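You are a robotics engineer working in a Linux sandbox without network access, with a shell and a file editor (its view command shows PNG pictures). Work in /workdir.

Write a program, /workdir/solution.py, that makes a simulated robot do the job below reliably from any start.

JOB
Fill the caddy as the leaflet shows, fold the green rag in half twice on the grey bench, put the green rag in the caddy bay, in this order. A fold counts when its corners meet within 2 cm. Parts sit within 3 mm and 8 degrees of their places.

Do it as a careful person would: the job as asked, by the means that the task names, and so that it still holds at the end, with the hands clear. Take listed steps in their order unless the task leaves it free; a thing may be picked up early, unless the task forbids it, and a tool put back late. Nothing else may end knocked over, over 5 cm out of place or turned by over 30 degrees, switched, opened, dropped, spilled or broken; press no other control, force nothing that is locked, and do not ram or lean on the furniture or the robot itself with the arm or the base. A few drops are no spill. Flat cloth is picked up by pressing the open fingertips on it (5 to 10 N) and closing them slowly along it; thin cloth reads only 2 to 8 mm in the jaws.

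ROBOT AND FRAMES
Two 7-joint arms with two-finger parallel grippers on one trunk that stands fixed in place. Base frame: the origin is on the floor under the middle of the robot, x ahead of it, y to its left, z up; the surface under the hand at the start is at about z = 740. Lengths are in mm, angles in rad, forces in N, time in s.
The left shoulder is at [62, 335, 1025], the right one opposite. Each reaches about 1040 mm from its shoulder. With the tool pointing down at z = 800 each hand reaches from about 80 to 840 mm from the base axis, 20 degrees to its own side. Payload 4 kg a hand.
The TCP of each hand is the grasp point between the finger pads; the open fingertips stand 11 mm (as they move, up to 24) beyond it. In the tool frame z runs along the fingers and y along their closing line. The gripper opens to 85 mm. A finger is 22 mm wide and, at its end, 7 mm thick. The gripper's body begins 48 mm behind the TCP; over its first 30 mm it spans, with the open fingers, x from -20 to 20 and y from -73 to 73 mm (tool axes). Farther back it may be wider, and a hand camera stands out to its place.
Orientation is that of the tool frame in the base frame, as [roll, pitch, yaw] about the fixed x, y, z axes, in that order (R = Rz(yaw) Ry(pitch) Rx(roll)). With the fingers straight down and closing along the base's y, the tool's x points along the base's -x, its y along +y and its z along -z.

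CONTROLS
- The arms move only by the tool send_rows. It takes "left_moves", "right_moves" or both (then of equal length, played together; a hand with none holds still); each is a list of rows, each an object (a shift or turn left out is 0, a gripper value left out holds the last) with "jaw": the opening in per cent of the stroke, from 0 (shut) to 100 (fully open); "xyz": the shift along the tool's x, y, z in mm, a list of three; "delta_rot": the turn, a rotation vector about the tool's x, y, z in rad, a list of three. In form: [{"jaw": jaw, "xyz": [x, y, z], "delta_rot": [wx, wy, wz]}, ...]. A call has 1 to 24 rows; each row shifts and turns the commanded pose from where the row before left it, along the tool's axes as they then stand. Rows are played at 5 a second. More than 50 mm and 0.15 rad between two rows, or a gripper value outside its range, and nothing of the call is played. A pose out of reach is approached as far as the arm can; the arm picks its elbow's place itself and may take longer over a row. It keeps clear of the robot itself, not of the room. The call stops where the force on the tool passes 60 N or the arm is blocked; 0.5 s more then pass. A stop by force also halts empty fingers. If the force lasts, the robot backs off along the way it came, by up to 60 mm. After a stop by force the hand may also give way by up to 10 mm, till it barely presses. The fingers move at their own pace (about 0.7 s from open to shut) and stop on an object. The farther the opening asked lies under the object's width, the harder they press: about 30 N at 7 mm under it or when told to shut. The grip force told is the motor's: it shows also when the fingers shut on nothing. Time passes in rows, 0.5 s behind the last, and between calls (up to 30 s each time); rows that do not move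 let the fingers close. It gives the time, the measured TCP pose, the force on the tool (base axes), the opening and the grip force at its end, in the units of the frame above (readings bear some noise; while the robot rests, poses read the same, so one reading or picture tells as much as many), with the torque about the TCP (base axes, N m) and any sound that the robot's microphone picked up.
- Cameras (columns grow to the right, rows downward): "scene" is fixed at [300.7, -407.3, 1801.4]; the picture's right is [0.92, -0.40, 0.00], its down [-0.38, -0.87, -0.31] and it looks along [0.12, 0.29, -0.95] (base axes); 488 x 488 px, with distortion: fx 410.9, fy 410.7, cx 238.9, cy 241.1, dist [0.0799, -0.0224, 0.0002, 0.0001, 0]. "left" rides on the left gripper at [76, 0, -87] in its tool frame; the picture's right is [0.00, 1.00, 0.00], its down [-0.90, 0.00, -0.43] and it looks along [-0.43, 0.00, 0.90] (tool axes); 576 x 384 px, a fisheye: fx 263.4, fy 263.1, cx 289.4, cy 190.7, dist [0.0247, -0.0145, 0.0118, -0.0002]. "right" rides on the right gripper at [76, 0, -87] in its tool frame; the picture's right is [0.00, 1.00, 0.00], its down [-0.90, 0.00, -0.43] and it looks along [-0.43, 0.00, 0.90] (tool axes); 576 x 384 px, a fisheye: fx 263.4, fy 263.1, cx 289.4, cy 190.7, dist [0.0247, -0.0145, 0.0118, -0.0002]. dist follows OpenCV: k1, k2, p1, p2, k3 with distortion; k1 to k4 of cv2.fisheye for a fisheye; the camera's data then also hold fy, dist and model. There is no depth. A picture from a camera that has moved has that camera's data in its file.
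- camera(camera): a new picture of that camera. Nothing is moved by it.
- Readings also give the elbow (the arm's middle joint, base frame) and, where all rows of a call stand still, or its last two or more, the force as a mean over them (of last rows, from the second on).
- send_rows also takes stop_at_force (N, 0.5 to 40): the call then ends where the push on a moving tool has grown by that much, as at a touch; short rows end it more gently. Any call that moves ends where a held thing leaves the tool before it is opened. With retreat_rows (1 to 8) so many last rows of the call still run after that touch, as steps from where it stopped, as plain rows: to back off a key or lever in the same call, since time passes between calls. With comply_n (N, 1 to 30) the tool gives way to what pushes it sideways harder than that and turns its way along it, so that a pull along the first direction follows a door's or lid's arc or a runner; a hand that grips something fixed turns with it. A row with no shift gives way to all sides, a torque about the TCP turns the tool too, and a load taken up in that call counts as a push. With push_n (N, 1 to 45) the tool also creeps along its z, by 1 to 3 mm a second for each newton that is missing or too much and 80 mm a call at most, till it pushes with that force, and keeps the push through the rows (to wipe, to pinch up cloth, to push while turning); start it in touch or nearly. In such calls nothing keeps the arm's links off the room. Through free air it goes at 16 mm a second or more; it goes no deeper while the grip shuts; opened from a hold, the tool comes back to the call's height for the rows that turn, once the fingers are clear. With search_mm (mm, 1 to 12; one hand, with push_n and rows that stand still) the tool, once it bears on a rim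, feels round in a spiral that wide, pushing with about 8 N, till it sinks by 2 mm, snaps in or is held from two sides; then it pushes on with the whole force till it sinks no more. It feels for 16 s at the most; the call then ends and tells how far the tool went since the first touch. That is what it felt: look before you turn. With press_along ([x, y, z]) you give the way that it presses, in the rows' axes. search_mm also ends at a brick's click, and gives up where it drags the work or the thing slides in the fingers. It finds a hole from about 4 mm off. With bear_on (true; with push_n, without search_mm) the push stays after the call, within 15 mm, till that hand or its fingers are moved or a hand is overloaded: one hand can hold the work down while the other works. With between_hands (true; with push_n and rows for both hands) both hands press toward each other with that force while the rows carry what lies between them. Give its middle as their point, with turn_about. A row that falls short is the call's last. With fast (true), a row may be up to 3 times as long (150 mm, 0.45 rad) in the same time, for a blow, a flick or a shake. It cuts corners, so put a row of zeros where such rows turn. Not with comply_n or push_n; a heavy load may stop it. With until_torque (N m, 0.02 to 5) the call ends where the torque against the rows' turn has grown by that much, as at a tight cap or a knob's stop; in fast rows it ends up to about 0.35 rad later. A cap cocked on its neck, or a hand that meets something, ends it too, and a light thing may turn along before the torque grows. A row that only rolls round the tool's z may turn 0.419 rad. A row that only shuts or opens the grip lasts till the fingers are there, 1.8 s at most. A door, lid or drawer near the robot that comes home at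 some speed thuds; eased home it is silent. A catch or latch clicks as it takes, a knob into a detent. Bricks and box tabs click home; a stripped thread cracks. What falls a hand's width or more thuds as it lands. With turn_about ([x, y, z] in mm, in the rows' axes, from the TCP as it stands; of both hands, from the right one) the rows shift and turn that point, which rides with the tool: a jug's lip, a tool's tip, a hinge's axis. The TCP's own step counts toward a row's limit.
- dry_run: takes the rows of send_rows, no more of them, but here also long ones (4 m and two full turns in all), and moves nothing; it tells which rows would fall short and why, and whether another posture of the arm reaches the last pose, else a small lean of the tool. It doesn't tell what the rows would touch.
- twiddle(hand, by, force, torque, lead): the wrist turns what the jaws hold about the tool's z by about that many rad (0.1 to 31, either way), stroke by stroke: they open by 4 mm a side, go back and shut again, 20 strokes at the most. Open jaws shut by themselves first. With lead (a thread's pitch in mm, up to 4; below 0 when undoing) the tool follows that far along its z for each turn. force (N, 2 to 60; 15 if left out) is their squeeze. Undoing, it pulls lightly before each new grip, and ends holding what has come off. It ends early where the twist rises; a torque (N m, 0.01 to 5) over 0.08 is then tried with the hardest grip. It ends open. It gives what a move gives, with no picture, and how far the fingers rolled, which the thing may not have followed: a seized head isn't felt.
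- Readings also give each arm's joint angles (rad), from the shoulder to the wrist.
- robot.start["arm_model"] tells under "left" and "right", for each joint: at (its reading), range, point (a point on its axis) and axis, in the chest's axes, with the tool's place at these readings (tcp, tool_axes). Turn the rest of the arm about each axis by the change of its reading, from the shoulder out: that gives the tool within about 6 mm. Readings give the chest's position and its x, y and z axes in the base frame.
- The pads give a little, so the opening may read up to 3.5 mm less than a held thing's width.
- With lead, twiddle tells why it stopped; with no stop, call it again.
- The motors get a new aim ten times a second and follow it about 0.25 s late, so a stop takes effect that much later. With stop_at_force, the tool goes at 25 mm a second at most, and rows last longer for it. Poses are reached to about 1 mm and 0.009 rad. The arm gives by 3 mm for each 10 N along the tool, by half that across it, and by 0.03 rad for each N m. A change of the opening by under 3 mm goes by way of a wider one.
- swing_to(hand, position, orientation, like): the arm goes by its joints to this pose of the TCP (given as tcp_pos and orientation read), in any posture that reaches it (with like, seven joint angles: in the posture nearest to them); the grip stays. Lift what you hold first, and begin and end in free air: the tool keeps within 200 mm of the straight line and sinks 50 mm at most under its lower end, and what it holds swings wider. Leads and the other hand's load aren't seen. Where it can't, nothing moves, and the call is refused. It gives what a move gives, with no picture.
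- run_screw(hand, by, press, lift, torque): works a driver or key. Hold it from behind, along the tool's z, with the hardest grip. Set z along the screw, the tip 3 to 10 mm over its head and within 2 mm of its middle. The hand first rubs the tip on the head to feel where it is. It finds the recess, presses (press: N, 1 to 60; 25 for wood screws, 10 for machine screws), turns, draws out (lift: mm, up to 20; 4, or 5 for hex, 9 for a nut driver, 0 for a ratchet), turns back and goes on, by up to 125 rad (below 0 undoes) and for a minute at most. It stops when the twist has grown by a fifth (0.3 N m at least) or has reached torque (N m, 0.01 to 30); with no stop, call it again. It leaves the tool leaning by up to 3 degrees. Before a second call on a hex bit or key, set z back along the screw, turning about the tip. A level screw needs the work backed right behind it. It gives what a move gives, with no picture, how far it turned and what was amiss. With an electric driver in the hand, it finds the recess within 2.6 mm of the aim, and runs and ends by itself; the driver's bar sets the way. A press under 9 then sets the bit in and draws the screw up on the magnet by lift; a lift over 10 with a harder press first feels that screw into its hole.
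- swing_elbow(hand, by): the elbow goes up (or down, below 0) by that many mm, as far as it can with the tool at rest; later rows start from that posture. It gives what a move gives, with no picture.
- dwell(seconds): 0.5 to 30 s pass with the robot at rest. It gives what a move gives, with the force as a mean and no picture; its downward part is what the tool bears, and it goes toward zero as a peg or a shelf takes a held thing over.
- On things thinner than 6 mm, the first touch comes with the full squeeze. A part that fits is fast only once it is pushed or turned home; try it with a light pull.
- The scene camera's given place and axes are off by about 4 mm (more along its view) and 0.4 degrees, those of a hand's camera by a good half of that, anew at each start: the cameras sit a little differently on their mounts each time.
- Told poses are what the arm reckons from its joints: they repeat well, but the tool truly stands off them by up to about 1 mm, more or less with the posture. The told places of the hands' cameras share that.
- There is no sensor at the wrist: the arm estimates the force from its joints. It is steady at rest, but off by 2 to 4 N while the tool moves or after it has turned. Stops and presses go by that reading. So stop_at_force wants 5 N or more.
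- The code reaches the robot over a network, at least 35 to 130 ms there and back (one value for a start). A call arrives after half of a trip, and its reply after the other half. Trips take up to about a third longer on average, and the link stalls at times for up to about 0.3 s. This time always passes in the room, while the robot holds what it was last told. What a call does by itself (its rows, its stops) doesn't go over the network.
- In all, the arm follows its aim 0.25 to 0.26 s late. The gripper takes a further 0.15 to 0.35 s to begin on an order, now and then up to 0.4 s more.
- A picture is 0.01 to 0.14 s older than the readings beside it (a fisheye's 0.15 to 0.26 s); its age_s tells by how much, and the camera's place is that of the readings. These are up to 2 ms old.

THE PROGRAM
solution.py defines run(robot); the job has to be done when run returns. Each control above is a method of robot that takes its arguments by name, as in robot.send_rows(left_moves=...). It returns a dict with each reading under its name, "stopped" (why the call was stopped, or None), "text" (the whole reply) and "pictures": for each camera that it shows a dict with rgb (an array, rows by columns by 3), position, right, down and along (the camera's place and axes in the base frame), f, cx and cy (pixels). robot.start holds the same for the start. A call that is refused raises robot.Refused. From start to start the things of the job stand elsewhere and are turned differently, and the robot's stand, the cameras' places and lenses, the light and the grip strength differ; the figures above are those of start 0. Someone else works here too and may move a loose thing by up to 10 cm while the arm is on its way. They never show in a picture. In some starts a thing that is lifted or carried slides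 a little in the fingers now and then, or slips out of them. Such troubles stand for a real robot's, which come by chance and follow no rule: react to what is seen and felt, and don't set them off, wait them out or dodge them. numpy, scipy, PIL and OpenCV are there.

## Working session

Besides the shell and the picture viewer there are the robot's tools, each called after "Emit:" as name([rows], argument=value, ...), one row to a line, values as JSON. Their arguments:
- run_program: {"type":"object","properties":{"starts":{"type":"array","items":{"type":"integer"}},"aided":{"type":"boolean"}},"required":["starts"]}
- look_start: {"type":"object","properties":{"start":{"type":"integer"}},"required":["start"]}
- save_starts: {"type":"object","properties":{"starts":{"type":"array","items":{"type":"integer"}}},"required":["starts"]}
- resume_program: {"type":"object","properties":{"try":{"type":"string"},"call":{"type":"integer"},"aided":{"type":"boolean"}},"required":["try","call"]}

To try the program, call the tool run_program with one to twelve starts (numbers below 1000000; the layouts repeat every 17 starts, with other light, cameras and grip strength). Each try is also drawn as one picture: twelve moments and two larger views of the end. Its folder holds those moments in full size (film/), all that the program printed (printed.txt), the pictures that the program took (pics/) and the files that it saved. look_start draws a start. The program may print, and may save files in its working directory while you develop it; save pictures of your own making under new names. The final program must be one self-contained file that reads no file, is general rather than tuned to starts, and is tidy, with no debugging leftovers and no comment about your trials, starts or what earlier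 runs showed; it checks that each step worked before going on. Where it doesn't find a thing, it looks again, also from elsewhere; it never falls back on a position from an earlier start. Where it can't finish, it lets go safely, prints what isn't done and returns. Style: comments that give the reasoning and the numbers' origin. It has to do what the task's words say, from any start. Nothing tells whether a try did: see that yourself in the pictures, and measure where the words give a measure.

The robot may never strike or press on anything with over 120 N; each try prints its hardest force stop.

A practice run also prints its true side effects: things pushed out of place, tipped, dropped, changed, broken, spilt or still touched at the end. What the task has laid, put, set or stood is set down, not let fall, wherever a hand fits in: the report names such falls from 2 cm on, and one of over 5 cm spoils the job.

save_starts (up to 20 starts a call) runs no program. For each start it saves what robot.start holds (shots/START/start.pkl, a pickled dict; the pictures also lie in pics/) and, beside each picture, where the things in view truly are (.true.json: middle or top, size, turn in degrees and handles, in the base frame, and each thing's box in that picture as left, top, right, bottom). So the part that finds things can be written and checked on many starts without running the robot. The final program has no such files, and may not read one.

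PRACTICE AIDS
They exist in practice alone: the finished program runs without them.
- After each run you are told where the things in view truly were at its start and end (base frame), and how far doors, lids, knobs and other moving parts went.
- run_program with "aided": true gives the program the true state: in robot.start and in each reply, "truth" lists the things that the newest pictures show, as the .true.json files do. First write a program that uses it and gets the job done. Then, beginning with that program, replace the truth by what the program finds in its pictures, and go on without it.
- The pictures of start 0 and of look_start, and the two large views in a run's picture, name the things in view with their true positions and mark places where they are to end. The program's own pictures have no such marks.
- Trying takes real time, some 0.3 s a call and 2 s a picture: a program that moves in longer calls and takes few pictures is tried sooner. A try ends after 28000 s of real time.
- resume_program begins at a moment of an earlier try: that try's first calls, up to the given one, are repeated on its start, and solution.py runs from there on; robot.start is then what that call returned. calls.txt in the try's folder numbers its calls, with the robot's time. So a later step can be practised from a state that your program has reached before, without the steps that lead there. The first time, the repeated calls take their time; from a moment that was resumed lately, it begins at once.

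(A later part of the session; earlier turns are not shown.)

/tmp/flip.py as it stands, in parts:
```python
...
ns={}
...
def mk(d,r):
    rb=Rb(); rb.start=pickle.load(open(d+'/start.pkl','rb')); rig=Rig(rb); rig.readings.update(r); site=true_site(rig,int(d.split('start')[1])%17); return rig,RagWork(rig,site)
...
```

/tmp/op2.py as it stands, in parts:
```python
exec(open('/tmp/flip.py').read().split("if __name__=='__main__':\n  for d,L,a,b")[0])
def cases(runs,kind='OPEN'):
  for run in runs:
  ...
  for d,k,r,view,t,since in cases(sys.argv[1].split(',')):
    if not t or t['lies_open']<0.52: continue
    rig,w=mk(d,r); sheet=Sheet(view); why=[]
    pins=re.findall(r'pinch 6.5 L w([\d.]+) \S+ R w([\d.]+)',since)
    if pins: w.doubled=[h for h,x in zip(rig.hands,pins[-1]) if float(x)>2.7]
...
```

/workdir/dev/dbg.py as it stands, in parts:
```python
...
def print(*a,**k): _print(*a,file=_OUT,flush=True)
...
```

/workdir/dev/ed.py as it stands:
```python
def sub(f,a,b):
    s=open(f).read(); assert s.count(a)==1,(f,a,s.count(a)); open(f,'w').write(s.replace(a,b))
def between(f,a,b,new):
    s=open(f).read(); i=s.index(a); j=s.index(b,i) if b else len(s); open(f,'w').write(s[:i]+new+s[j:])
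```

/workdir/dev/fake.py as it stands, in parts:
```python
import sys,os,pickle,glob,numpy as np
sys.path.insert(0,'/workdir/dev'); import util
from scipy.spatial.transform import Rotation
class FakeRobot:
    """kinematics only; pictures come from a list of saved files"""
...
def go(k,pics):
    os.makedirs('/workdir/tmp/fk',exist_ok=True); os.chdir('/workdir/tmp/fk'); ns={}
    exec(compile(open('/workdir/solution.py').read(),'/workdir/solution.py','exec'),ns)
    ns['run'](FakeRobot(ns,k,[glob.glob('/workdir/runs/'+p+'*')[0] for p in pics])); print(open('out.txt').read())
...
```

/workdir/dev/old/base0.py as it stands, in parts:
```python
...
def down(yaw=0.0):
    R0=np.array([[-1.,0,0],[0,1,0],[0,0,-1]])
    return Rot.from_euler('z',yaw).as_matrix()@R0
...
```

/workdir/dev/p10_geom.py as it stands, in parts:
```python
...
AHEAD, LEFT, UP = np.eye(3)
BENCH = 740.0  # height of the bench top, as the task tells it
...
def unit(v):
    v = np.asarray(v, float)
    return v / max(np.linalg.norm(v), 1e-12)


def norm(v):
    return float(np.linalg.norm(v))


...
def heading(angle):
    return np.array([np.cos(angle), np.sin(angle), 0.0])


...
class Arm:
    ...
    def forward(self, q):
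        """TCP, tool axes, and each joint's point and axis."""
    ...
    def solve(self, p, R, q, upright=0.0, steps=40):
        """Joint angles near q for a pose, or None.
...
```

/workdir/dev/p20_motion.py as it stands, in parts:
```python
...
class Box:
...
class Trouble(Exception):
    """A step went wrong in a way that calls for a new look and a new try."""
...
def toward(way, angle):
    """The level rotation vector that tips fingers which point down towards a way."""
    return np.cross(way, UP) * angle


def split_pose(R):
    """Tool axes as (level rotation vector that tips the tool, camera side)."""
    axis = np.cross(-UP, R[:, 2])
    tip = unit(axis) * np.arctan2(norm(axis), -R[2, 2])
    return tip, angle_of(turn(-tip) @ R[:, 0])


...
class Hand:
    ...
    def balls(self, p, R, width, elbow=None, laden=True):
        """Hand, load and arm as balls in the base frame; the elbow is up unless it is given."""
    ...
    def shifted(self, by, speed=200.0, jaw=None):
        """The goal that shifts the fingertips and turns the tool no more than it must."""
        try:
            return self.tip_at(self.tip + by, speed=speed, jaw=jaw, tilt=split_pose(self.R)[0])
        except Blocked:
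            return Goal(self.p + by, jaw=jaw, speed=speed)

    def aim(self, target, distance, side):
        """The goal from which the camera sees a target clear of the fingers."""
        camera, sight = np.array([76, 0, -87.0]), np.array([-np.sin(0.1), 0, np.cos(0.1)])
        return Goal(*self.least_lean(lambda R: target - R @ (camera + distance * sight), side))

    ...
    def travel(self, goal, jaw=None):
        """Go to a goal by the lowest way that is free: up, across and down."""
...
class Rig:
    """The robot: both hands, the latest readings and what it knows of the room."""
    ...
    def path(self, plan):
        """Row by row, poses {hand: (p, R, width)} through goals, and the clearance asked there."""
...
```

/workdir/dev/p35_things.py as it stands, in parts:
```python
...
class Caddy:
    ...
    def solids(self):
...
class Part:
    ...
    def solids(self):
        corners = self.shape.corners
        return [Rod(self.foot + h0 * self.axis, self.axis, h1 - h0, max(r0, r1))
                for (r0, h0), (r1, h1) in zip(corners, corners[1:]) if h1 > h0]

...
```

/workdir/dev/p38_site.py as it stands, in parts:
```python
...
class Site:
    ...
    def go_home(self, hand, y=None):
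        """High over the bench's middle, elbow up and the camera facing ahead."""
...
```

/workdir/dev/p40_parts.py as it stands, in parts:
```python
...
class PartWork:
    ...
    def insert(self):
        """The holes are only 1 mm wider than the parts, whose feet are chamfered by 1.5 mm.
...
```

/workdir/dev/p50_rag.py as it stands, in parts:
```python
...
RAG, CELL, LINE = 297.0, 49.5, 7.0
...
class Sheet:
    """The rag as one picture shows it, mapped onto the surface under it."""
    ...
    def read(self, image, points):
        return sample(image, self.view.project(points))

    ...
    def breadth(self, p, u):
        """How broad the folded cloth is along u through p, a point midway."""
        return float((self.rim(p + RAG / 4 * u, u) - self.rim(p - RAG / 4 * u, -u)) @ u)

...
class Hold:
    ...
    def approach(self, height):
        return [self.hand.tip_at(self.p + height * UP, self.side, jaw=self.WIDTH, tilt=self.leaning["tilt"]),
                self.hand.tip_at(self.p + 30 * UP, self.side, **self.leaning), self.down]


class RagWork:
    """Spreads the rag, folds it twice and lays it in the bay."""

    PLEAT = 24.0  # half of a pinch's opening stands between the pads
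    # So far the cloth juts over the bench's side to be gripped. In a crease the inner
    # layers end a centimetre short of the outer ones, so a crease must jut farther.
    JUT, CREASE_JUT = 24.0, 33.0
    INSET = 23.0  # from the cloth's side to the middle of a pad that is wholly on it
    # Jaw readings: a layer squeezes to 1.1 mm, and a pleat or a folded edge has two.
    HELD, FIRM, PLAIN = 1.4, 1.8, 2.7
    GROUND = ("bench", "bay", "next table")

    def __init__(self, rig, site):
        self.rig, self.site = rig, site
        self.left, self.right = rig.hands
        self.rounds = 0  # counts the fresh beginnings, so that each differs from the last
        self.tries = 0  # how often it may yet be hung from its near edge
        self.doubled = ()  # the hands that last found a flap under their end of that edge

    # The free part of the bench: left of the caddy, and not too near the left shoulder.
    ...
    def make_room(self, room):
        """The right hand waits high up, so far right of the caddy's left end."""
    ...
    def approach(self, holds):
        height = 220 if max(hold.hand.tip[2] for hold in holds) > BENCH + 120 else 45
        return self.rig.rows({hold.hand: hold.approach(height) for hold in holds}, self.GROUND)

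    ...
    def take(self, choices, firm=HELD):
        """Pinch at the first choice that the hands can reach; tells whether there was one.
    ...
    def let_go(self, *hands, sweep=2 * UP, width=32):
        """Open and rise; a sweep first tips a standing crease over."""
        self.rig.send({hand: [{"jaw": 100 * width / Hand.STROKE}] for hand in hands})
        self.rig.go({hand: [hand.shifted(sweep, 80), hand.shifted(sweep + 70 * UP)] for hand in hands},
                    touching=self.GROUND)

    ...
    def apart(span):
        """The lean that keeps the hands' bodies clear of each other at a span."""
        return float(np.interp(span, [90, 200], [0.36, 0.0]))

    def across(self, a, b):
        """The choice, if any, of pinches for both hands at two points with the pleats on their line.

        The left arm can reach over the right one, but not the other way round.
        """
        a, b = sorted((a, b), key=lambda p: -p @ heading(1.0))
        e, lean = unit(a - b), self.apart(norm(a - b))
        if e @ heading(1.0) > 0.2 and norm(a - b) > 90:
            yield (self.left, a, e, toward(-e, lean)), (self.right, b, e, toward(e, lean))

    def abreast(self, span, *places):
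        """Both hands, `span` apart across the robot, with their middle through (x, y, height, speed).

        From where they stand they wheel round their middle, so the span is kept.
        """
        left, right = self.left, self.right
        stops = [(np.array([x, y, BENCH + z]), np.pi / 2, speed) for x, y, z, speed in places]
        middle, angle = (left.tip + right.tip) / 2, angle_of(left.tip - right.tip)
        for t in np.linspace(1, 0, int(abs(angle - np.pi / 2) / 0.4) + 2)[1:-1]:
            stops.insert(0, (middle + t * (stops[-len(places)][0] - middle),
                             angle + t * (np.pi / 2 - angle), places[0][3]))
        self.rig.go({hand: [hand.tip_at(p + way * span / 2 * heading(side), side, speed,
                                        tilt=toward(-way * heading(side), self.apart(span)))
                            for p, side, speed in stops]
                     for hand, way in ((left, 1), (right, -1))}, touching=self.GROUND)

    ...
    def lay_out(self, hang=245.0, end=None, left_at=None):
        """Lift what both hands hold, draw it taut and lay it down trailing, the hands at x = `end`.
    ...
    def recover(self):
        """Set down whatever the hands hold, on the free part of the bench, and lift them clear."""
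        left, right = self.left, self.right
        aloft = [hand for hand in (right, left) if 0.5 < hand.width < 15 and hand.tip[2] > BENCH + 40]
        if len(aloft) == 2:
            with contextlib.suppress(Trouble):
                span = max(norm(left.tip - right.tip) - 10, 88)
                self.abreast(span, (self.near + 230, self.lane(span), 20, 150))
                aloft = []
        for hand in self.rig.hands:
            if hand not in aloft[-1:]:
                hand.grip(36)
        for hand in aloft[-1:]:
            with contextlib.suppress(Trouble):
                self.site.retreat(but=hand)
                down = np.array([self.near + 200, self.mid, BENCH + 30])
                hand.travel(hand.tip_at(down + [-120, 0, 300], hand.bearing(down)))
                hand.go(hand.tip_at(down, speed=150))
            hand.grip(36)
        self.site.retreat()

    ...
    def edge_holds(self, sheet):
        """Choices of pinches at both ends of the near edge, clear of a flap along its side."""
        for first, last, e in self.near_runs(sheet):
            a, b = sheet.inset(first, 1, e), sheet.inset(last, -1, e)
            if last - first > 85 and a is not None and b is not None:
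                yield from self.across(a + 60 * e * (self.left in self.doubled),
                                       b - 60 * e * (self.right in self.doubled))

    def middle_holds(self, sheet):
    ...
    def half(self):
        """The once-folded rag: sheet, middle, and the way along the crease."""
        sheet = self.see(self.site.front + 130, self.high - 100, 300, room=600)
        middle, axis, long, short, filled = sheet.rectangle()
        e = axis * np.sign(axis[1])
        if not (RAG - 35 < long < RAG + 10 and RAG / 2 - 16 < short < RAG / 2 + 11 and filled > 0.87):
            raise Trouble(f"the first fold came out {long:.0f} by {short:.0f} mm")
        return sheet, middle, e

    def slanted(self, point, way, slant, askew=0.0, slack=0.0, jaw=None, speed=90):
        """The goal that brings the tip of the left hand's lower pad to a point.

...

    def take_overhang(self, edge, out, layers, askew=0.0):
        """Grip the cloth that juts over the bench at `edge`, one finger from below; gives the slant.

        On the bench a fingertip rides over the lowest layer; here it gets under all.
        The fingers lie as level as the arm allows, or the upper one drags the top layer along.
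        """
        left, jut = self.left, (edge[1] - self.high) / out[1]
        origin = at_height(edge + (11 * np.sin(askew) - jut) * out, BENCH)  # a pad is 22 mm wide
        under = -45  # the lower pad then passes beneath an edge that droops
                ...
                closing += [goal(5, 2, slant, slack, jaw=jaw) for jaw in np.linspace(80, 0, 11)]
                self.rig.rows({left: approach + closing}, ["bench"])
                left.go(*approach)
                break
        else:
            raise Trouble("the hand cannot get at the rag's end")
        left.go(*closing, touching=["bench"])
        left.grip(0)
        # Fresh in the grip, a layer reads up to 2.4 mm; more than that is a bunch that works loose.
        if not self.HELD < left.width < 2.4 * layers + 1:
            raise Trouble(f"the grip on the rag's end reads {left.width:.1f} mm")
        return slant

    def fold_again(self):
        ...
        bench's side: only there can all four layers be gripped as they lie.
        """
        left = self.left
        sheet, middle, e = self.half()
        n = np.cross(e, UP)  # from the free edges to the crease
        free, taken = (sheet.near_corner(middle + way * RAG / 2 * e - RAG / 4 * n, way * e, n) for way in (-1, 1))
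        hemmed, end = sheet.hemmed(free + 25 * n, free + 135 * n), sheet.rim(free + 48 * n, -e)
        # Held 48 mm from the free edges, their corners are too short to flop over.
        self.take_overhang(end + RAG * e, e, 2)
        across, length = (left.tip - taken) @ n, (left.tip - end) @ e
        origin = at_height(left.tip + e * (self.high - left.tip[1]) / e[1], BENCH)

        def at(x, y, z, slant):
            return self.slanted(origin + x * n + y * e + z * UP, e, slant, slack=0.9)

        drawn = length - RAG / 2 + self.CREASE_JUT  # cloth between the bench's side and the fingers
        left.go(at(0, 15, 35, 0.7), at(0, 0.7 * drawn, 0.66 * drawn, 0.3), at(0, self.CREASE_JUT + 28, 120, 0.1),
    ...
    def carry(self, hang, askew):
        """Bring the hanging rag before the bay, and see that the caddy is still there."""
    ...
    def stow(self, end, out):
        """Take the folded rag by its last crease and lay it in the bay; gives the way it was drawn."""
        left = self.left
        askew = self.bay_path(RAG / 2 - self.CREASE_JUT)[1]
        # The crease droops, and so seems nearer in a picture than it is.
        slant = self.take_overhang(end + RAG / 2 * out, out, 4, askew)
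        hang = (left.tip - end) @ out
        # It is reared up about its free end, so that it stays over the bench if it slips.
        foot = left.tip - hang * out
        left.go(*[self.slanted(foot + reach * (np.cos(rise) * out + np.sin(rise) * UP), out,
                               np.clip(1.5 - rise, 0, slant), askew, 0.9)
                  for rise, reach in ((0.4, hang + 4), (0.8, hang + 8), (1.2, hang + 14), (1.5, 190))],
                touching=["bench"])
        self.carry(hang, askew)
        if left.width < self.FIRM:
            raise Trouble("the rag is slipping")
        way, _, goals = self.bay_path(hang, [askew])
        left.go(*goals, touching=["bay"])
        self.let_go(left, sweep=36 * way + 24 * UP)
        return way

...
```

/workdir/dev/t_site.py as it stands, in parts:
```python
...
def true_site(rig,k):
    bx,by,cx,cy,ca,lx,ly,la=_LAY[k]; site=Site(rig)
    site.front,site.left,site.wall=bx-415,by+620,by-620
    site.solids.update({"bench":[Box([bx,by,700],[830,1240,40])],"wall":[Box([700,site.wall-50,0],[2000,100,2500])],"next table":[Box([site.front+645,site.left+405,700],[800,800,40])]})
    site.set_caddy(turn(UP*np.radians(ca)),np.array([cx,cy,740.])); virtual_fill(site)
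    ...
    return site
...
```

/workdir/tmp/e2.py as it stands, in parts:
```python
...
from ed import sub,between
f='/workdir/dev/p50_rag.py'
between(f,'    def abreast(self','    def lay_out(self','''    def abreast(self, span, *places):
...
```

```bash
cd /workdir; export OMP_NUM_THREADS=1; cat > /tmp/op3.py <<'EOF'
exec(open('/tmp/op2.py').read().split("if __name__=='__main__':\n  for d,k")[0])
for d,k,r,view,t,since in cases(sys.argv[1].split(',')):
    if not t or t['lies_open']<0.52: continue
    rig,w=mk(d,r); sheet=Sheet(view); why=[]
    pins=re.findall(r'pinch 6.5 L w([\d.]+) \S+ R w([\d.]+)',since)
    if pins: w.doubled=[h for h,x in zip(rig.hands,pins[-1]) if float(x)>2.7]
    for extra in (0,0.1,0.2):
      w.apart=lambda span,extra=extra: RagWork.apart(span)+extra
      for choice in w.edge_holds(sheet):
        try:
            holds=w.holds(choice); plan={h.hand:h.approach(220) for h in holds}; q={h:h.q for h in plan}; gs=[]
            for poses,_ in rig.path(plan):
                mv={}
                for h,(p,R,wd) in poses.items():
                    q2=h.arm.solve(p,R,q[h]); q[h]=q[h] if q2 is None else q2; mv[h]=h.balls(p,R,wd,h.arm.forward(q[h])[2][3])
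                a,b=mv[w.left],mv[w.right]; D=np.linalg.norm(a[:,None,:3]-b[:,:3],axis=2)-a[:,None,3]-b[:,3]; i,j=np.unravel_index(D.argmin(),D.shape); gs.append((int(D.min()-10),int(i-len(a)),int(j-len(b))))
            print(d[-11:],k,extra,'span',round(norm(choice[0][1]-choice[1][1])),'min',min(gs),'at',gs.index(min(gs)),'of',len(gs),'end',gs[-1],[round(float(split_pose(h.down.R)[0][0]),2) for h in holds],[round(h.side,1) for h in holds])
        except Blocked as e: print(d[-11:],k,extra,e)
EOF
python3 /tmp/op3.py 059,060,061
```

```text
059_start44 43 0 span 146 min (-10, -18, -21) at 19 of 20 end (-10, -18, -21) [-0.17, 0.17] [1.4, 1.4]
059_start44 43 0.1 span 146 min (17, -18, -21) at 19 of 20 end (17, -18, -21) [-0.27, 0.27] [1.4, 1.4]
059_start44 43 0.2 span 146 min (41, -18, -21) at 19 of 20 end (41, -18, -21) [-0.37, 0.34] [1.4, 1.4]
059_start47 46 0 span 131 min (-21, -18, -21) at 25 of 26 end (-21, -18, -21) [-0.01, 0.2] [2.2, 2.2]
059_start47 46 0.1 span 131 min (-10, -18, -21) at 26 of 27 end (-10, -18, -21) [-0.02, 0.26] [2.2, 2.2]
059_start47 46 0.2 span 131 min (32, -18, -21) at 26 of 27 end (32, -18, -21) [-0.26, 0.33] [2.2, 2.2]
059_start49 46 0 span 135 min (-11, -18, -21) at 17 of 18 end (-11, -18, -21) [-0.19, 0.19] [1.1, 1.1]
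059_start49 46 0.1 span 135 min (16, -18, -21) at 17 of 18 end (16, -18, -21) [-0.28, 0.28] [1.1, 1.1]
059_start49 46 0.2 span 135 min (40, -18, -21) at 17 of 18 end (40, -18, -21) [-0.37, 0.34] [1.1, 1.1]
060_start51 21 0 span 158 min (-6, -18, -21) at 18 of 19 end (-6, -18, -21) [-0.13, 0.13] [1.3, 1.3]
060_start51 21 0.1 span 158 min (18, -18, -21) at 18 of 19 end (18, -18, -21) [-0.23, 0.23] [1.3, 1.3]
060_start51 21 0.2 span 158 min (46, -18, -21) at 18 of 19 end (46, -18, -21) [-0.32, 0.32] [1.3, 1.3]
060_start64 21 0 span 102 min (-13, -18, -21) at 20 of 21 end (-13, -18, -21) [-0.32, 0.32] [1.6, 1.6]
060_start64 21 0.1 span 102 min (14, -18, -21) at 21 of 22 end (14, -18, -21) [-0.42, 0.42] [1.6, 1.6]
060_start64 21 0.2 span 102 min (43, -18, -21) at 21 of 22 end (43, -18, -21) [-0.52, 0.52] [1.6, 1.6]
060_start65 21 0 span 153 min (-9, -18, -21) at 20 of 21 end (-9, -18, -21) [-0.15, 0.15] [1.5, 1.5]
060_start65 21 0.1 span 153 min (17, -18, -21) at 20 of 21 end (17, -18, -21) [-0.25, 0.25] [1.5, 1.5]
060_start65 21 0.2 span 153 min (46, -18, -21) at 20 of 21 end (46, -18, -21) [-0.35, 0.35] [1.5, 1.5]
060_start66 25 0 span 150 min (-9, -18, -21) at 20 of 21 end (-9, -18, -21) [-0.16, 0.16] [1.5, 1.5]
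060_start66 25 0.1 span 150 min (17, -18, -21) at 20 of 21 end (17, -18, -21) [-0.26, 0.26] [1.5, 1.5]
060_start66 25 0.2 span 150 min (46, -18, -21) at 20 of 21 end (46, -18, -21) [-0.36, 0.36] [1.5, 1.5]
060_start67 29 0 the right hand cannot reach [634. 113. 765.]
060_start67 29 0.1 the right hand cannot reach [634. 113. 765.]
060_start67 29 0.2 the right hand cannot reach [634. 113. 765.]
061_start74 28 0 the right hand cannot reach [634. 138. 765.]
061_start74 28 0.1 the right hand cannot reach [634. 138. 765.]
061_start74 28 0.2 the right hand cannot reach [634. 138. 765.]
061_start78 19 0 span 162 min (-4, -18, -21) at 20 of 21 end (-4, -18, -21) [-0.13, 0.13] [1.5, 1.5]
061_start78 19 0.1 span 162 min (18, -18, -21) at 20 of 21 end (18, -18, -21) [-0.23, 0.23] [1.5, 1.5]
061_start78 19 0.2 span 162 min (46, -18, -21) at 20 of 21 end (46, -18, -21) [-0.32, 0.32] [1.5, 1.5]
061_start79 17 0 span 144 min (-10, -18, -21) at 20 of 21 end (-10, -18, -21) [-0.18, 0.18] [1.5, 1.5]
061_start79 17 0.1 span 144 min (17, -18, -21) at 20 of 21 end (17, -18, -21) [-0.28, 0.28] [1.5, 1.5]
061_start79 17 0.2 span 144 min (45, -18, -21) at 20 of 21 end (45, -18, -21) [-0.38, 0.38] [1.5, 1.5]
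```

```bash
cd /workdir/dev; cp p50_rag.py p50_061.bak; cat > /tmp/e4.py <<'EOF'
import sys; sys.path.insert(0,'/workdir/dev')
from ed import *
f='/workdir/dev/p50_rag.py'
sub(f,"np.interp(span, [90, 200], [0.36, 0.0])","np.interp(span, [90, 220], [0.45, 0.0])")
between(f,'    def across(self','    def abreast(self','''    def across(self, a, b, ridge=None):
        """The choice, if any, of pinches for both hands at two points, the pleats on their line unless told.

        The left arm can reach over the right one, but not the other way round.
        """
        a, b = sorted((a, b), key=lambda p: -p @ heading(1.0))
        e, lean = unit(a - b), self.apart(norm(a - b))
        if e @ heading(1.0) > 0.2 and norm(a - b) > 90:
            e = e if ridge is None else ridge
            yield (self.left, a, e, toward(-e, lean)), (self.right, b, e, toward(e, lean))

''')
sub(f,'''            if last - first > 85 and a is not None and b is not None:
                yield from self.across(a + 60 * e * (self.left in self.doubled),
                                       b - 60 * e * (self.right in self.doubled))
''','''            if last - first > 80 and a is not None and b is not None:
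                a, b = a + 60 * e * (self.left in self.doubled), b - 60 * e * (self.right in self.doubled)
                yield from self.across(a, b)
                yield from self.across(a, b, LEFT)  # leaning along y, the right hand reaches farther
''')
sub(f,'''        if not (RAG - 35 < long < RAG + 10 and RAG / 2 - 16 < short < RAG / 2 + 11 and filled > 0.87):
            raise Trouble(f"the first fold came out {long:.0f} by {short:.0f} mm")
''','''        if not (RAG - 35 < long < RAG + 10 and RAG / 2 - 16 < short < RAG / 2 + 11 and filled > 0.87):
            raise Trouble(f"the first fold came out {long:.0f} by {short:.0f} mm")
        # The crease's round takes 3.5 mm. Corners miss by twice what the breadth is off beyond that.
        if any(abs(sheet.breadth(middle + y * e, np.cross(e, UP)) - (RAG / 2 - 3.5)) > 5.5 for y in (-120, 0, 95)):
            raise Trouble("the first fold's corners do not meet")
''')
sub(f,"def take_overhang(self, edge, out, layers, askew=0.0):","def take_overhang(self, edge, out, askew=0.0):")
sub(f,'''        # Fresh in the grip, a layer reads up to 2.4 mm; more than that is a bunch that works loose.
        if not self.HELD < left.width < 2.4 * layers + 1:
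''','''        if not self.HELD < left.width < self.BUNCH:
''')
sub(f,'''    HELD, FIRM, PLAIN = 1.4, 1.8, 2.7
''','''    HELD, FIRM, PLAIN = 1.4, 1.8, 2.7
    BUNCH = 15.0  # thrice what four layers read: such a wad works loose
''')
sub(f,"self.take_overhang(end + RAG * e, e, 2)","self.take_overhang(end + RAG * e, e)")
sub(f,"out, 4, askew)","out, askew)")
between(f,"        foot = left.tip - hang * out\n","        way, _, goals = self.bay_path","""        foot = left.tip - hang * out
        left.go(*[self.slanted(foot + (hang + 12 * rise) * (np.cos(rise) * out + np.sin(rise) * UP), out,
                               min(1.5 - rise, slant), askew, 0.9) for rise in (0.4, 0.8, 1.2, 1.5)],
                touching=["bench"])
        if not self.FIRM < left.width < self.BUNCH / 2:
            raise Trouble("the rag is slipping")
        left.go(left.shifted(60 * UP, 120))
        self.carry(hang, askew)
""")
sub(f,"aloft = [hand for hand in (right, left) if 0.5 < hand.width < 15 and","aloft = [hand for hand in (right, left) if 0.5 < hand.width < self.BUNCH and")
EOF
python3 /tmp/e4.py; cat > /tmp/lo.py <<'EOF'
exec(open('/tmp/flip.py').read().split("if __name__=='__main__':\n  for d,L,a,b")[0])
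exec(open('/workdir/dev/fake.py').read().split("def go(k")[0])
for k,l in enumerate(ns['_LAY']):
  out=[]
  for span,ang,ridge in ((100,0,None),(125,-0.3,None),(150,0,None),(190,0.2,None),(250,0.55,LEFT)):
    rb=FakeRobot(ns,k,[]); rb.held=2.4; rig=Rig(rb); site=true_site(rig,k); w=RagWork(rig,site); left=w.left
    site.solids["clutter"]=[Box([site.front + 665, (site.left + site.wall) / 2, BENCH], [330, site.left - site.wall, 100]),Box([site.front + 670, site.left + 470, BENCH], [700, 600, 40])]
    for h in rig.hands: site.go_home(h)
    w.make_room(170); left.travel(left.aim(np.array([w.near+155,w.mid,BENCH]),510,0.0),jaw=60)
    m=np.array([w.near+(90 if ridge is None else 170),w.mid,BENCH]); e=heading(np.pi/2+ang)
    try: 
        if not w.take(w.across(m+span/2*e,m-span/2*e,ridge)): out.append('notake'); continue
        w.lay_out(); w.let_go(*rig.hands); w.make_room(170); out.append('ok')
    except Trouble as x: out.append(str(x))
  print(k,out,flush=True)
EOF
export OMP_NUM_THREADS=1; time python3 /tmp/lo.py & (cd /workdir; python3 /tmp/op2.py 059,060,061 | cut -c1-200); wait
```

```text
0 ['ok', 'ok', 'ok', 'ok', 'ok']
059_start38 75 F 210 low 149 pins 0 [] [] [] False
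059_start43 39 F 310 low 16 pins 0 [] [(76, [-0.1, -1.0]), (75, [-0.2, -1.0])] [] False
059_start44 43 F 260 low -33 pins 0 [] [(92, [-0.2, -1.0])] ['ok', 'ok'] False
059_start47 37 F 210 low 59 pins 0 [] [(74, [-0.2, -1.0])] [] False
059_start47 46 F 210 low 59 pins 1 ['right'] [(122, [0.6, -0.8])] ['ok', 'ok'] False
059_start48 46 F 360 low -28 pins 0 [] [(84, [-0.1, -1.0])] ['ok', 'ok'] False
059_start49 46 F 360 low -19 pins 0 [] [(86, [-0.4, -0.9])] ['ok', 'ok'] False
059_start50 38 F 360 low 18 pins 0 [] [(84, [-0.1, -1.0])] ['ok', 'ok'] False
060_start51 21 F 310 low 93 pins 0 [] [(98, [-0.3, -1.0])] ['ok', 'ok'] False
060_start64 21 F 210 low 59 pins 1 ['left'] [(100, [0.0, -1.0])] ['ok', 'ok'] False
060_start65 17 F 360 low -28 pins 0 [] [(76, [0.7, -0.7])] [] False
060_start65 21 F 360 low -28 pins 1 ['left'] [(126, [-0.0, -1.0])] ['ok', 'ok'] False
060_start66 25 F 360 low -19 pins 1 ['left'] [(125, [-0.0, -1.0])] ['ok', 'ok'] False
060_start67 29 F 360 low 18 pins 0 [] [(150, [0.5, -0.8])] [('the right hand cannot reach [634. 113. 765.]', [[133.0, 333.0], [274.0, 113.0]]), 'ok'] False
060_start72 16 F 210 low 149 pins 0 [] [(84, [0.0, -1.0])] ['ok', 'ok'] True
061_start74 28 F 360 low 59 pins 0 [] [(144, [0.5, -0.9])] [('the right hand cannot reach [634. 138. 765.]', [[157.0, 359.0], [274.0, 138.0]]), 'ok'] False
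061_start76 17 F 360 low 39 pins 1 ['left'] [(65, [-0.3, -0.9])] [] False
061_start78 19 F 260 low -33 pins 1 [] [(100, [0.0, -1.0])] ['ok', 'ok'] False
061_start79 17 F 360 low 82 pins 1 ['left'] [(121, [-0.1, -1.0])] ['ok', 'ok'] False
1 ['ok', 'ok', 'ok', 'ok', 'ok']
2 ['ok', 'ok', 'ok', 'ok', 'ok']
3 ['ok', 'ok', 'ok', 'ok', 'ok']
4 ['ok', 'ok', 'ok', 'ok', 'ok']
5 ['ok', 'ok', 'ok', 'ok', 'ok']
6 ['ok', 'ok', 'ok', 'ok', 'ok']
7 ['ok', 'ok', 'ok', 'ok', 'ok']
8 ['ok', 'ok', 'ok', 'ok', 'ok']
9 ['ok', 'ok', 'ok', 'ok', 'ok']
10 ['ok', 'ok', 'ok', 'ok', 'ok']
11 ['ok', 'ok', 'ok', 'ok', 'ok']
12 ['ok', 'ok', 'ok', 'ok', 'ok']
13 ['ok', 'ok', 'ok', 'ok', 'ok']
14 ['ok', 'ok', 'ok', 'ok', 'ok']
15 ['ok', 'ok', 'ok', 'ok', 'ok']
16 ['ok', 'ok', 'ok', 'ok', 'ok']
real	1m19.084s
user	1m18.630s
sys	0m0.168s
```

```bash
cd /workdir/dev; cat p30_sight.py; sed -n 75,200p p35_things.py
```

```text
# ------------------------------------------------------ finding rigid things

# Each paint's tone (see View.tone) and how far light and shade spread it.
PAINTS = {
    "white": ([0.04, -0.03, 0.42], [0.06, 0.07, 0.22]),
    "label": ([0.07, -0.06, 0.15], [0.07, 0.08, 0.24]),
    "grey": ([0.0, -0.01, -0.45], [0.035, 0.055, 0.22]),
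    "brown": ([0.26, -0.18, -0.82], [0.08, 0.1, 0.2]),
    "orange": ([0.5, -0.44, -0.38], [0.11, 0.17, 0.25]),
    "yellow": ([0.22, -0.74, -0.48], [0.07, 0.21, 0.3]),
    "black": ([0.045, -0.03, -0.78], [0.05, 0.1, 0.25]),
    "red": ([0.7, -0.29, -0.6], [0.15, 0.12, 0.25]),
    "bristle": ([0.27, -0.38, -0.55], [0.07, 0.11, 0.22]),
    "hollow": ([0.05, -0.09, -0.62], [0.04, 0.1, 0.28]),
    "wood": ([0.15, -0.22, 0.08], [0.04, 0.07, 0.2]),
    "print": ([0.2, -0.41, -0.46], [0.05, 0.09, 0.2]),
    "bore": ([0.19, -0.32, -0.85], [0.05, 0.13, 0.3]),
}
PAINT = {name: i for i, name in enumerate(PAINTS)}


def unlikeness(view):
    """For each paint, how many spreads each pixel is from it; NaN where nothing shows."""
    maps = np.array([np.linalg.norm((view.tone - np.float32(tone)) / np.float32(spread), axis=2)
                     for tone, spread in PAINTS.values()])
    maps[:, view.clear == 0] = np.nan
    maps[:, [0, -1]] = maps[:, :, [0, -1]] = np.nan
    return maps


def marks(points, tangents, inward, paint):
    """Rows that describe edge points: place, the edge's way, the way into the paint, the paint."""
    rows = np.empty((len(points), 10))
    rows[:, :3], rows[:, 3:6], rows[:, 6:9], rows[:, 9] = points, tangents, inward, paint
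    return rows


def spokes(angles):
    return np.column_stack([np.cos(angles), np.sin(angles), 0 * angles])


class Flat:
    """A shape whose edges show alike from all sides: rims and straight borders."""

    def __init__(self):
        self.rows = []

    def border(self, a, b, inward, paint, step=14):
        way = np.subtract(b, a)
        self.rows.append(marks(np.linspace(a, b, int(norm(way) / step) + 2), way, inward, PAINT[paint]))

    def bore(self, middle, radius):
        u = spokes(np.linspace(0, 2 * np.pi, int(radius) + 6, endpoint=False))
        self.rows.append(marks(middle + radius * u, np.cross(UP, u), -u, PAINT["bore"]))

    def edges(self, eye):
        return np.vstack(self.rows)


class Lathe:
    """A round shape, given from its foot up as (height, radius, paint of the face before)."""

    def __init__(self, *profile):
        self.profile = profile
        self.corners = np.array([(0, 0)] + [(r, h) for h, r, _ in profile], float)
        self.paints = [PAINT.get(paint) for _, _, paint in profile]
        self.radius, self.height = self.corners.max(0)

    def sunk(self):
        """What shows of the shape in a hole: those are 18 mm deep, and a little wider than it."""
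        return Lathe((0, self.radius, None), (16, self.corners[2, 0], None), *self.profile[2:])

    def edges(self, eye):
        """The circles between two paints and the outline, as far as they show from an eye."""
        faces = np.diff(self.corners, axis=0)
        pixel = norm(eye - UP * self.height / 2) / 263  # in mm; 263 is the lens's focal length
        rows = [np.empty((0, 10))]
        for k, (r, h) in enumerate(self.corners[1:-1]):
            convex = faces[k, 0] * faces[k + 1, 1] > faces[k, 1] * faces[k + 1, 0]
            count = int(np.clip(1.5 * r / pixel, 8, 28))
            u = spokes(angle_of(eye) + np.linspace(0, 2 * np.pi, count, endpoint=False))
            points = r * u + h * UP
            sight = (eye - points) / np.linalg.norm(eye - points, axis=1)[:, None]
            shown = [(dh * (sight * u).sum(1) - dr * sight[:, 2]) / pixel for dr, dh in faces[k:k + 2]]
            for own, other in ((0, 1), (1, 0)):
                paint, (dr, dh) = self.paints[k + own], faces[k + own] * (own - other)
                edge = np.where(shown[other] > 0, paint != self.paints[k + other], convex) & (shown[own] > 2)
                if paint is not None:
                    rows.append(marks(points, u[:, [1, 0, 2]] * [-1, 1, 0], dr * u + dh * UP, paint)[edge])
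        for (r, h), (dr, dh), paint in zip(self.corners, faces, self.paints):
            grazing = (r + dr / max(dh, 1e-6) * (eye[2] - h)) / max(norm(eye[:2]), 1e-6)
            count = int(min(dh * norm(unit(eye)[:2]) / pixel / 3, 12))
            if paint is not None and abs(grazing) < 1 and count > 0:
                t = (np.arange(count)[:, None] + 0.5) / count
                for u in (heading(angle_of(eye) + way * np.arccos(grazing)) for way in (1, -1)):
                    rows.append(marks((r + t * dr) * u + (h + t * dh) * UP, dr * u + dh * UP, -u, paint))
        return np.vstack(rows)


def trace(view, shape, R, t):
    """A shape's edge points in its own frame, a pixel's step inwards from each, and the paints."""
    points, tangents, inward, paints = np.split(shape.edges((view.pos - t) @ R), [3, 6, 9], axis=1)
    rays = t + points @ R.T - view.pos
    across = np.cross(tangents @ R.T, rays)
    across *= np.sign((across * (inward @ R.T)).sum(1, keepdims=True))
    size = np.linalg.norm(rays, axis=1) / np.maximum(np.linalg.norm(across, axis=1), 1e-9) / view.f[0]
    return points, across * size[:, None], paints[:, 0].astype(int)


def contrast(view, points, steps, paints):
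    """From 0 to 1, how clearly each paint ends at its point; NaN where that does not show."""
    def at(places):
        pixels = np.clip(view.project(places) + 0.5, 0, [view.w - 1, view.h - 1]).astype(int)
        return unlikeness(view)[paints, pixels[..., 1], pixels[..., 0]]

    inner, outer = at(points + steps), at(points - steps)
    return np.clip((outer - inner) / 1.2, 0, 1) * np.clip(3.5 - inner, 0, 1)


def evidence(views, shape, R, places, slack=1.6):
    """From 0 to 1, how well a shape shows at each place, give or take `slack` pixels.

    Every paint has to show, which tells like shapes apart. What is hidden
    counts as weak evidence, so that a sliver in view proves nothing.
    """
    places = np.reshape(places, (-1, 3))
    sums = np.zeros((2, len(PAINTS), len(places)))
    for view in views:
        points, steps, paints = trace(view, shape, R, places.mean(0))
        values = contrast(view, places[:, None] + points @ R.T, slack * steps, paints)
        for paint in set(paints):
            own = values[:, paints == paint]
            sums[:, paint] += np.nansum(own, axis=1), np.where(np.isnan(own), 0.12, 1).sum(1)
    weights = np.sqrt(sums[1]) + 1e-9
    return np.exp((weights * np.log((sums[0] + 0.3) / (sums[1] + 3))).sum(0) / weights.sum(0))


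def sharpness(view, shape, poses, across):
    """For each pose, how sharply the picture changes at a round shape's circles, whatever the colours.

    In the gripper's shadow the paints are not to be trusted. Edges that face `across` are left out.
    """
    R, t = poses[len(poses) // 2]
    points, steps, _ = trace(view, shape, R, t)
    shown = sample(view.clear, view.project(t + points @ R.T)) > 0.99
    keep = shown & (np.abs(steps @ across) < 0.6 * np.linalg.norm(steps, axis=1))
    circle = np.round(3 * points[keep, 2] + np.hypot(*points[keep, :2].T))
    places = np.array([t + points[keep] @ R.T for R, t in poses])
    inner, outer = (sample(view.smooth, view.project(places + way * steps[keep])) for way in (1, -1))
    jump = np.linalg.norm(inner - outer, axis=-1) / ((inner + outer).mean(-1) / 2 + 25)
    return sum(np.log(0.1 + jump[:, circle == k].mean(1)) for k in set(circle))


def sightings(view, shape, R, t, reach):
    """The edges found within `reach` pixels of a shape's own.

    Gives the shape's points and, in the camera's axes, the planes that they lie in.
    """
    points, steps, paints = trace(view, shape, R, t)
    shifts = np.arange(-reach - 1, reach + 1.1, 0.25)
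    lines = (t + points @ R.T)[:, None] + shifts[:, None] * steps[:, None]
    profile = sample(view.smooth, view.project(lines))
    jump = np.linalg.norm(profile[:, 8:] - profile[:, :-8], axis=2)
    right = contrast(view, lines[:, 4:-4], 1.6 * steps[:, None], paints[:, None]) > 0.25
    peak = right[:, 1:-1] & (jump[:, 1:-1] >= np.maximum(jump[:, 2:], jump[:, :-2]))
    best = np.argmax(jump[:, 1:-1] * peak * (1 - 0.5 * (shifts[5:-5] / reach) ** 2), axis=1)
    rays = lines[np.arange(len(best)), best + 5] - view.pos
    planes = steps - rays * ((steps * rays).sum(1) / (rays * rays).sum(1))[:, None]
    planes /= np.linalg.norm(planes, axis=1)[:, None]
    return points[peak.any(1)], planes[peak.any(1)] @ view.R


def fit(views, shape, pose, spread, reaches=(4, 2.5, 2)):
    """The numbers x for which `pose(x)`, axes and place, lays a shape onto its edges.

    They start at zero and are expected within `spread`. `pose` may also remount the views.
    """
    def misses(x):
        R, t = pose(x)
        rays = [(t + points @ R.T - view.pos) @ view.R for view, (points, _) in zip(views, found)]
        return np.concatenate([263 * (ray * planes).sum(1) / np.linalg.norm(ray, axis=1)
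                               for ray, (_, planes) in zip(rays, found)] + [x / spread])

    x = np.zeros(len(spread))
    for reach in reaches:
        found = [sightings(view, shape, *pose(x), reach) for view in views]
        x = least_squares(misses, x, loss="cauchy", f_scale=reach / 3, x_scale=spread, max_nfev=20).x
    pose(x)
    return x


def lattice(middle, reach, step):
    """Places on a level grid round a middle."""
    x, y = (np.arange(-(r // step), r // step + 1) * step for r in np.broadcast_to(reach, 2))
    return middle + np.array([(a, b, 0.0) for a in x for b in y])


def search(views, shape, turns, places, slack=1.6):
    """The best of all turns at all places, as (evidence, axes, place)."""
    scores = np.array([evidence(views, shape, R, places, slack) for R in turns])
    i, j = np.unravel_index(np.argmax(scores), scores.shape)
    return float(scores[i, j]), turns[i], places[j]


def settle(views, shape, R, t):
    """Fit a thing that rests on the bench; gives (evidence, axes, place)."""
    def pose(x):
        return turn(UP * x[2]) @ R, t + [x[0], x[1], 0]

    R, t = pose(fit(views, shape, pose, np.array([10, 10, 0.1])))
    return float(evidence(views, shape, R, t)[0]), R, t


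def hunt(views, shape, middle, reach, yaws):
    """Find a large thing that rests on the bench, first roughly and then finely."""
    places = lattice(at_height(middle, BENCH), reach, 12)
    rough = [search(views, shape, [turn(UP * yaw)], places, 4.5) for yaw in yaws]
    fine = [search(views, shape, [turn(UP * a) @ R for a in np.linspace(-0.06, 0.06, 7)],
                   lattice(t, 12, 3), 2)
            for _, R, t in sorted(rough, key=lambda find: -find[0])[:4]]
    return settle(views, shape, *max(fine, key=lambda find: find[0])[1:])


def bench_edge(view, start, way, along):
    """How far from `start` the bench ends: the first step in brightness that runs all `along`."""
    steps = np.arange(450.0)
    pixels = view.project(start + steps[:, None, None] * way + np.linspace(0, 1, 60)[:, None] * along)
    light = sample(view.smooth, pixels).mean(2) + 20
    seen = sample(view.clear, pixels) > 0.99
    jump = (light[6:] - light[:-6]) * seen[6:] * seen[:-6]
    low, high = np.percentile(jump / light[3:-3], [30, 70], axis=1)
    found = np.maximum(low, -high) > 0.05  # the bench's own stains stay under 0.02
    if not found.any():
        raise Trouble("the bench's edge is not in view")
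    first = np.argmax(found)
    return first + 3 + np.argmax(np.abs(np.median(jump[first:first + 10], axis=1)))
    return shape


def board_shape():
    shape = Flat()
    corners = np.array([[-95, -65, 8], [95, -65, 8], [95, 65, 8], [-95, 65, 8]])
    for a, b in zip(corners, np.roll(corners, -1, axis=0)):
        shape.border(a, b, np.cross(UP, b - a), "wood")
    return shape


def bottle(paint):
    return Lathe((0, 11, paint), (1.5, 12.5, paint), (21.7, 12.5, paint), (32, 12.5, "label"),
                 (47, 12.5, paint), (52, 8, paint), (65, 8, "white"), (65, 4, "white"), (78, 3, "white"),
                 (78, 0, "white"))


# In the leaflet's order: step 2 is the bottles, step 3 the rest.
SHAPES = {
    "grey bottle": bottle("grey"),
    "brown bottle": bottle("brown"),
    "orange bottle": bottle("orange"),
    "brush": Lathe((0, 3.5, "red"), (1.5, 4.4, "red"), (99.5, 4.4, "red"), (120, 4.2, None),
                   (128, 4.8, "bristle"), (135, 3.5, "bristle"), (141, 0.8, "bristle"), (141, 0, "bristle")),
    "cup": Lathe((0, 20, "white"), (2, 22, "white"), (56, 22, "white"), (56, 18.7, "white"),
                 (56, 0, "hollow")),
    "jar": Lathe((0, 16.5, "yellow"), (1.5, 18, "yellow"), (32, 18, "yellow"), (32, 17.6, "yellow"),
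                 (41.5, 17.6, "black"), (41.5, 0, "black")),
}


def axes_along(axis):
    """The smallest turn that takes the upright to an axis."""
    return turn(unit(np.cross(UP, axis)) * np.arccos(np.clip(axis[2], -1, 1)))


class Part:
    """One of the things that go into the caddy, and where it was last seen."""

    BOARD = 8.0  # some stand on the bottle board, which is so thick
    SEEN, SURE = 0.33, 0.45  # evidence; chance likenesses on the bench stay under 0.3

    def __init__(self, name):
        self.name, self.shape = name, SHAPES[name]
        self.seen, self.foot, self.axis = 0.0, None, UP

    middle = property(lambda self: self.foot + self.axis * self.shape.height / 2)
    tilt = property(lambda self: float(np.arccos(np.clip(self.axis[2], -1, 1))))

    def solids(self):
        corners = self.shape.corners
        return [Rod(self.foot + h0 * self.axis, self.axis, h1 - h0, max(r0, r1))
                for (r0, h0), (r1, h1) in zip(corners, corners[1:]) if h1 > h0]

    def leads(self, views, allowed):
        """Lines of sight to patches of the part's paints, with each paint's height on the part."""
        heights = (self.shape.corners[1:, 1] + self.shape.corners[:-1, 1]) / 2
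        for view, paint in itertools.product(views, set(self.shape.paints) - {None, PAINT["grey"], PAINT["label"]}):
            height = np.median(heights[np.equal(self.shape.paints, paint)])
            like = np.exp(-np.nan_to_num(unlikeness(view)[paint], nan=9) ** 2 / 3)
            size = 263 * min(self.shape.radius, 10) / (view.pos[2] - BENCH) / 2
            patch = cv2.GaussianBlur(like, (0, 0), size) - cv2.GaussianBlur(like, (0, 0), 5 * size)
            rows, columns = np.nonzero((patch == ndimage.maximum_filter(patch, 15)) & (patch > 0.08))
            pixels = np.column_stack([columns, rows])[np.argsort(-patch[rows, columns])]
            for pixel in pixels[allowed(view.on_plane(pixels, BENCH + height))][:6]:
                yield view, pixel, height

    def outline(self, axis):
        """What shows of the loose part: the brush is upright only in a socket."""
        return self.shape.sunk() if self.name == "brush" and axis[2] > 0.9 else self.shape

    def refine(self, views, foot, R, spread, reaches=(5, 3.5, 2.5, 2), shape=None):
        """Fit the part near a pose; gives (evidence, foot, axis).

        `spread` is how far its middle may be off along the axes R, and turned about the first two.
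        """
        half, shape = self.shape.height / 2, shape or self.outline(R[:, 2])

        def pose(x):
            axes = R @ turn([x[3], x[4], 0])
            return axes, foot + R @ (x[:3] + half * UP) - half * axes[:, 2]

        axes, place = pose(fit(views, shape, pose, np.array(spread), reaches))
        return float(evidence(views, shape, axes, place)[0]), place, axes[:, 2]

    def best_fit(self, views, allowed, axes, ground):
        """The best fit of the part along any of these axes, on a ground of about that height."""
        finds, tried = [], []
        for (view, pixel, height), axis in itertools.product(self.leads(views, allowed), axes):
            rest = ground + self.shape.radius * norm(axis[:2])
            foot = view.on_plane(pixel, rest + height * axis[2]) - height * axis
            if all(norm(foot - p) > 9 or axis is not u for p, u in tried):
                tried.append((foot, axis))
                finds.append(search(views, self.outline(axis), [axes_along(axis)], lattice(foot, 18, 3), 2))
        fits = [self.refine(views, t, R, [6, 6, 6, 0.15, 0.15])
                for _, R, t in sorted(finds, key=lambda find: -find[0])[:4]]
        return max([(0.0, None, UP)] + [f for f in fits if allowed(f[1])], key=lambda f: f[0])

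    def find(self, views, allowed, caddy):
        """Look for the part standing, lying, and at last at any slant on the caddy."""
        def on_caddy(points):
            return allowed(points) & (np.abs((points - caddy.t) @ caddy.R)[..., :2] < [170, 110]).all(-1)

        lying = list(spokes(np.arange(14) * np.pi / 7))
        slanted = [unit(way + UP) for way in lying[::2]]
        best = (0.0, None, UP)
        if self.foot is not None and allowed(self.foot):
            best = self.refine(views, self.foot, axes_along(self.axis), [6, 6, 6, 0.15, 0.15])
        for where, axes, ground in ((allowed, [UP], 4), (allowed, lying, 4),
                                    (on_caddy, [UP] + slanted + lying, Caddy.DECK)):
            # A lying jar or cup can pass for a slanted one, so only an upright find ends it early.
            if best[0] < self.SURE or (axes is lying and best[2][2] < 0.994):
                best = max(best, self.best_fit(views, where, axes, BENCH + ground), key=lambda f: f[0])
        self.seen, self.foot, self.axis = best
        if self.foot is not None and self.tilt < 0.11 and self.foot[2] < BENCH + 2 * self.BOARD:
            level = BENCH + self.BOARD * (self.foot[2] > BENCH + self.BOARD / 2)
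            self.foot, self.axis = at_height(self.middle, level), UP
```

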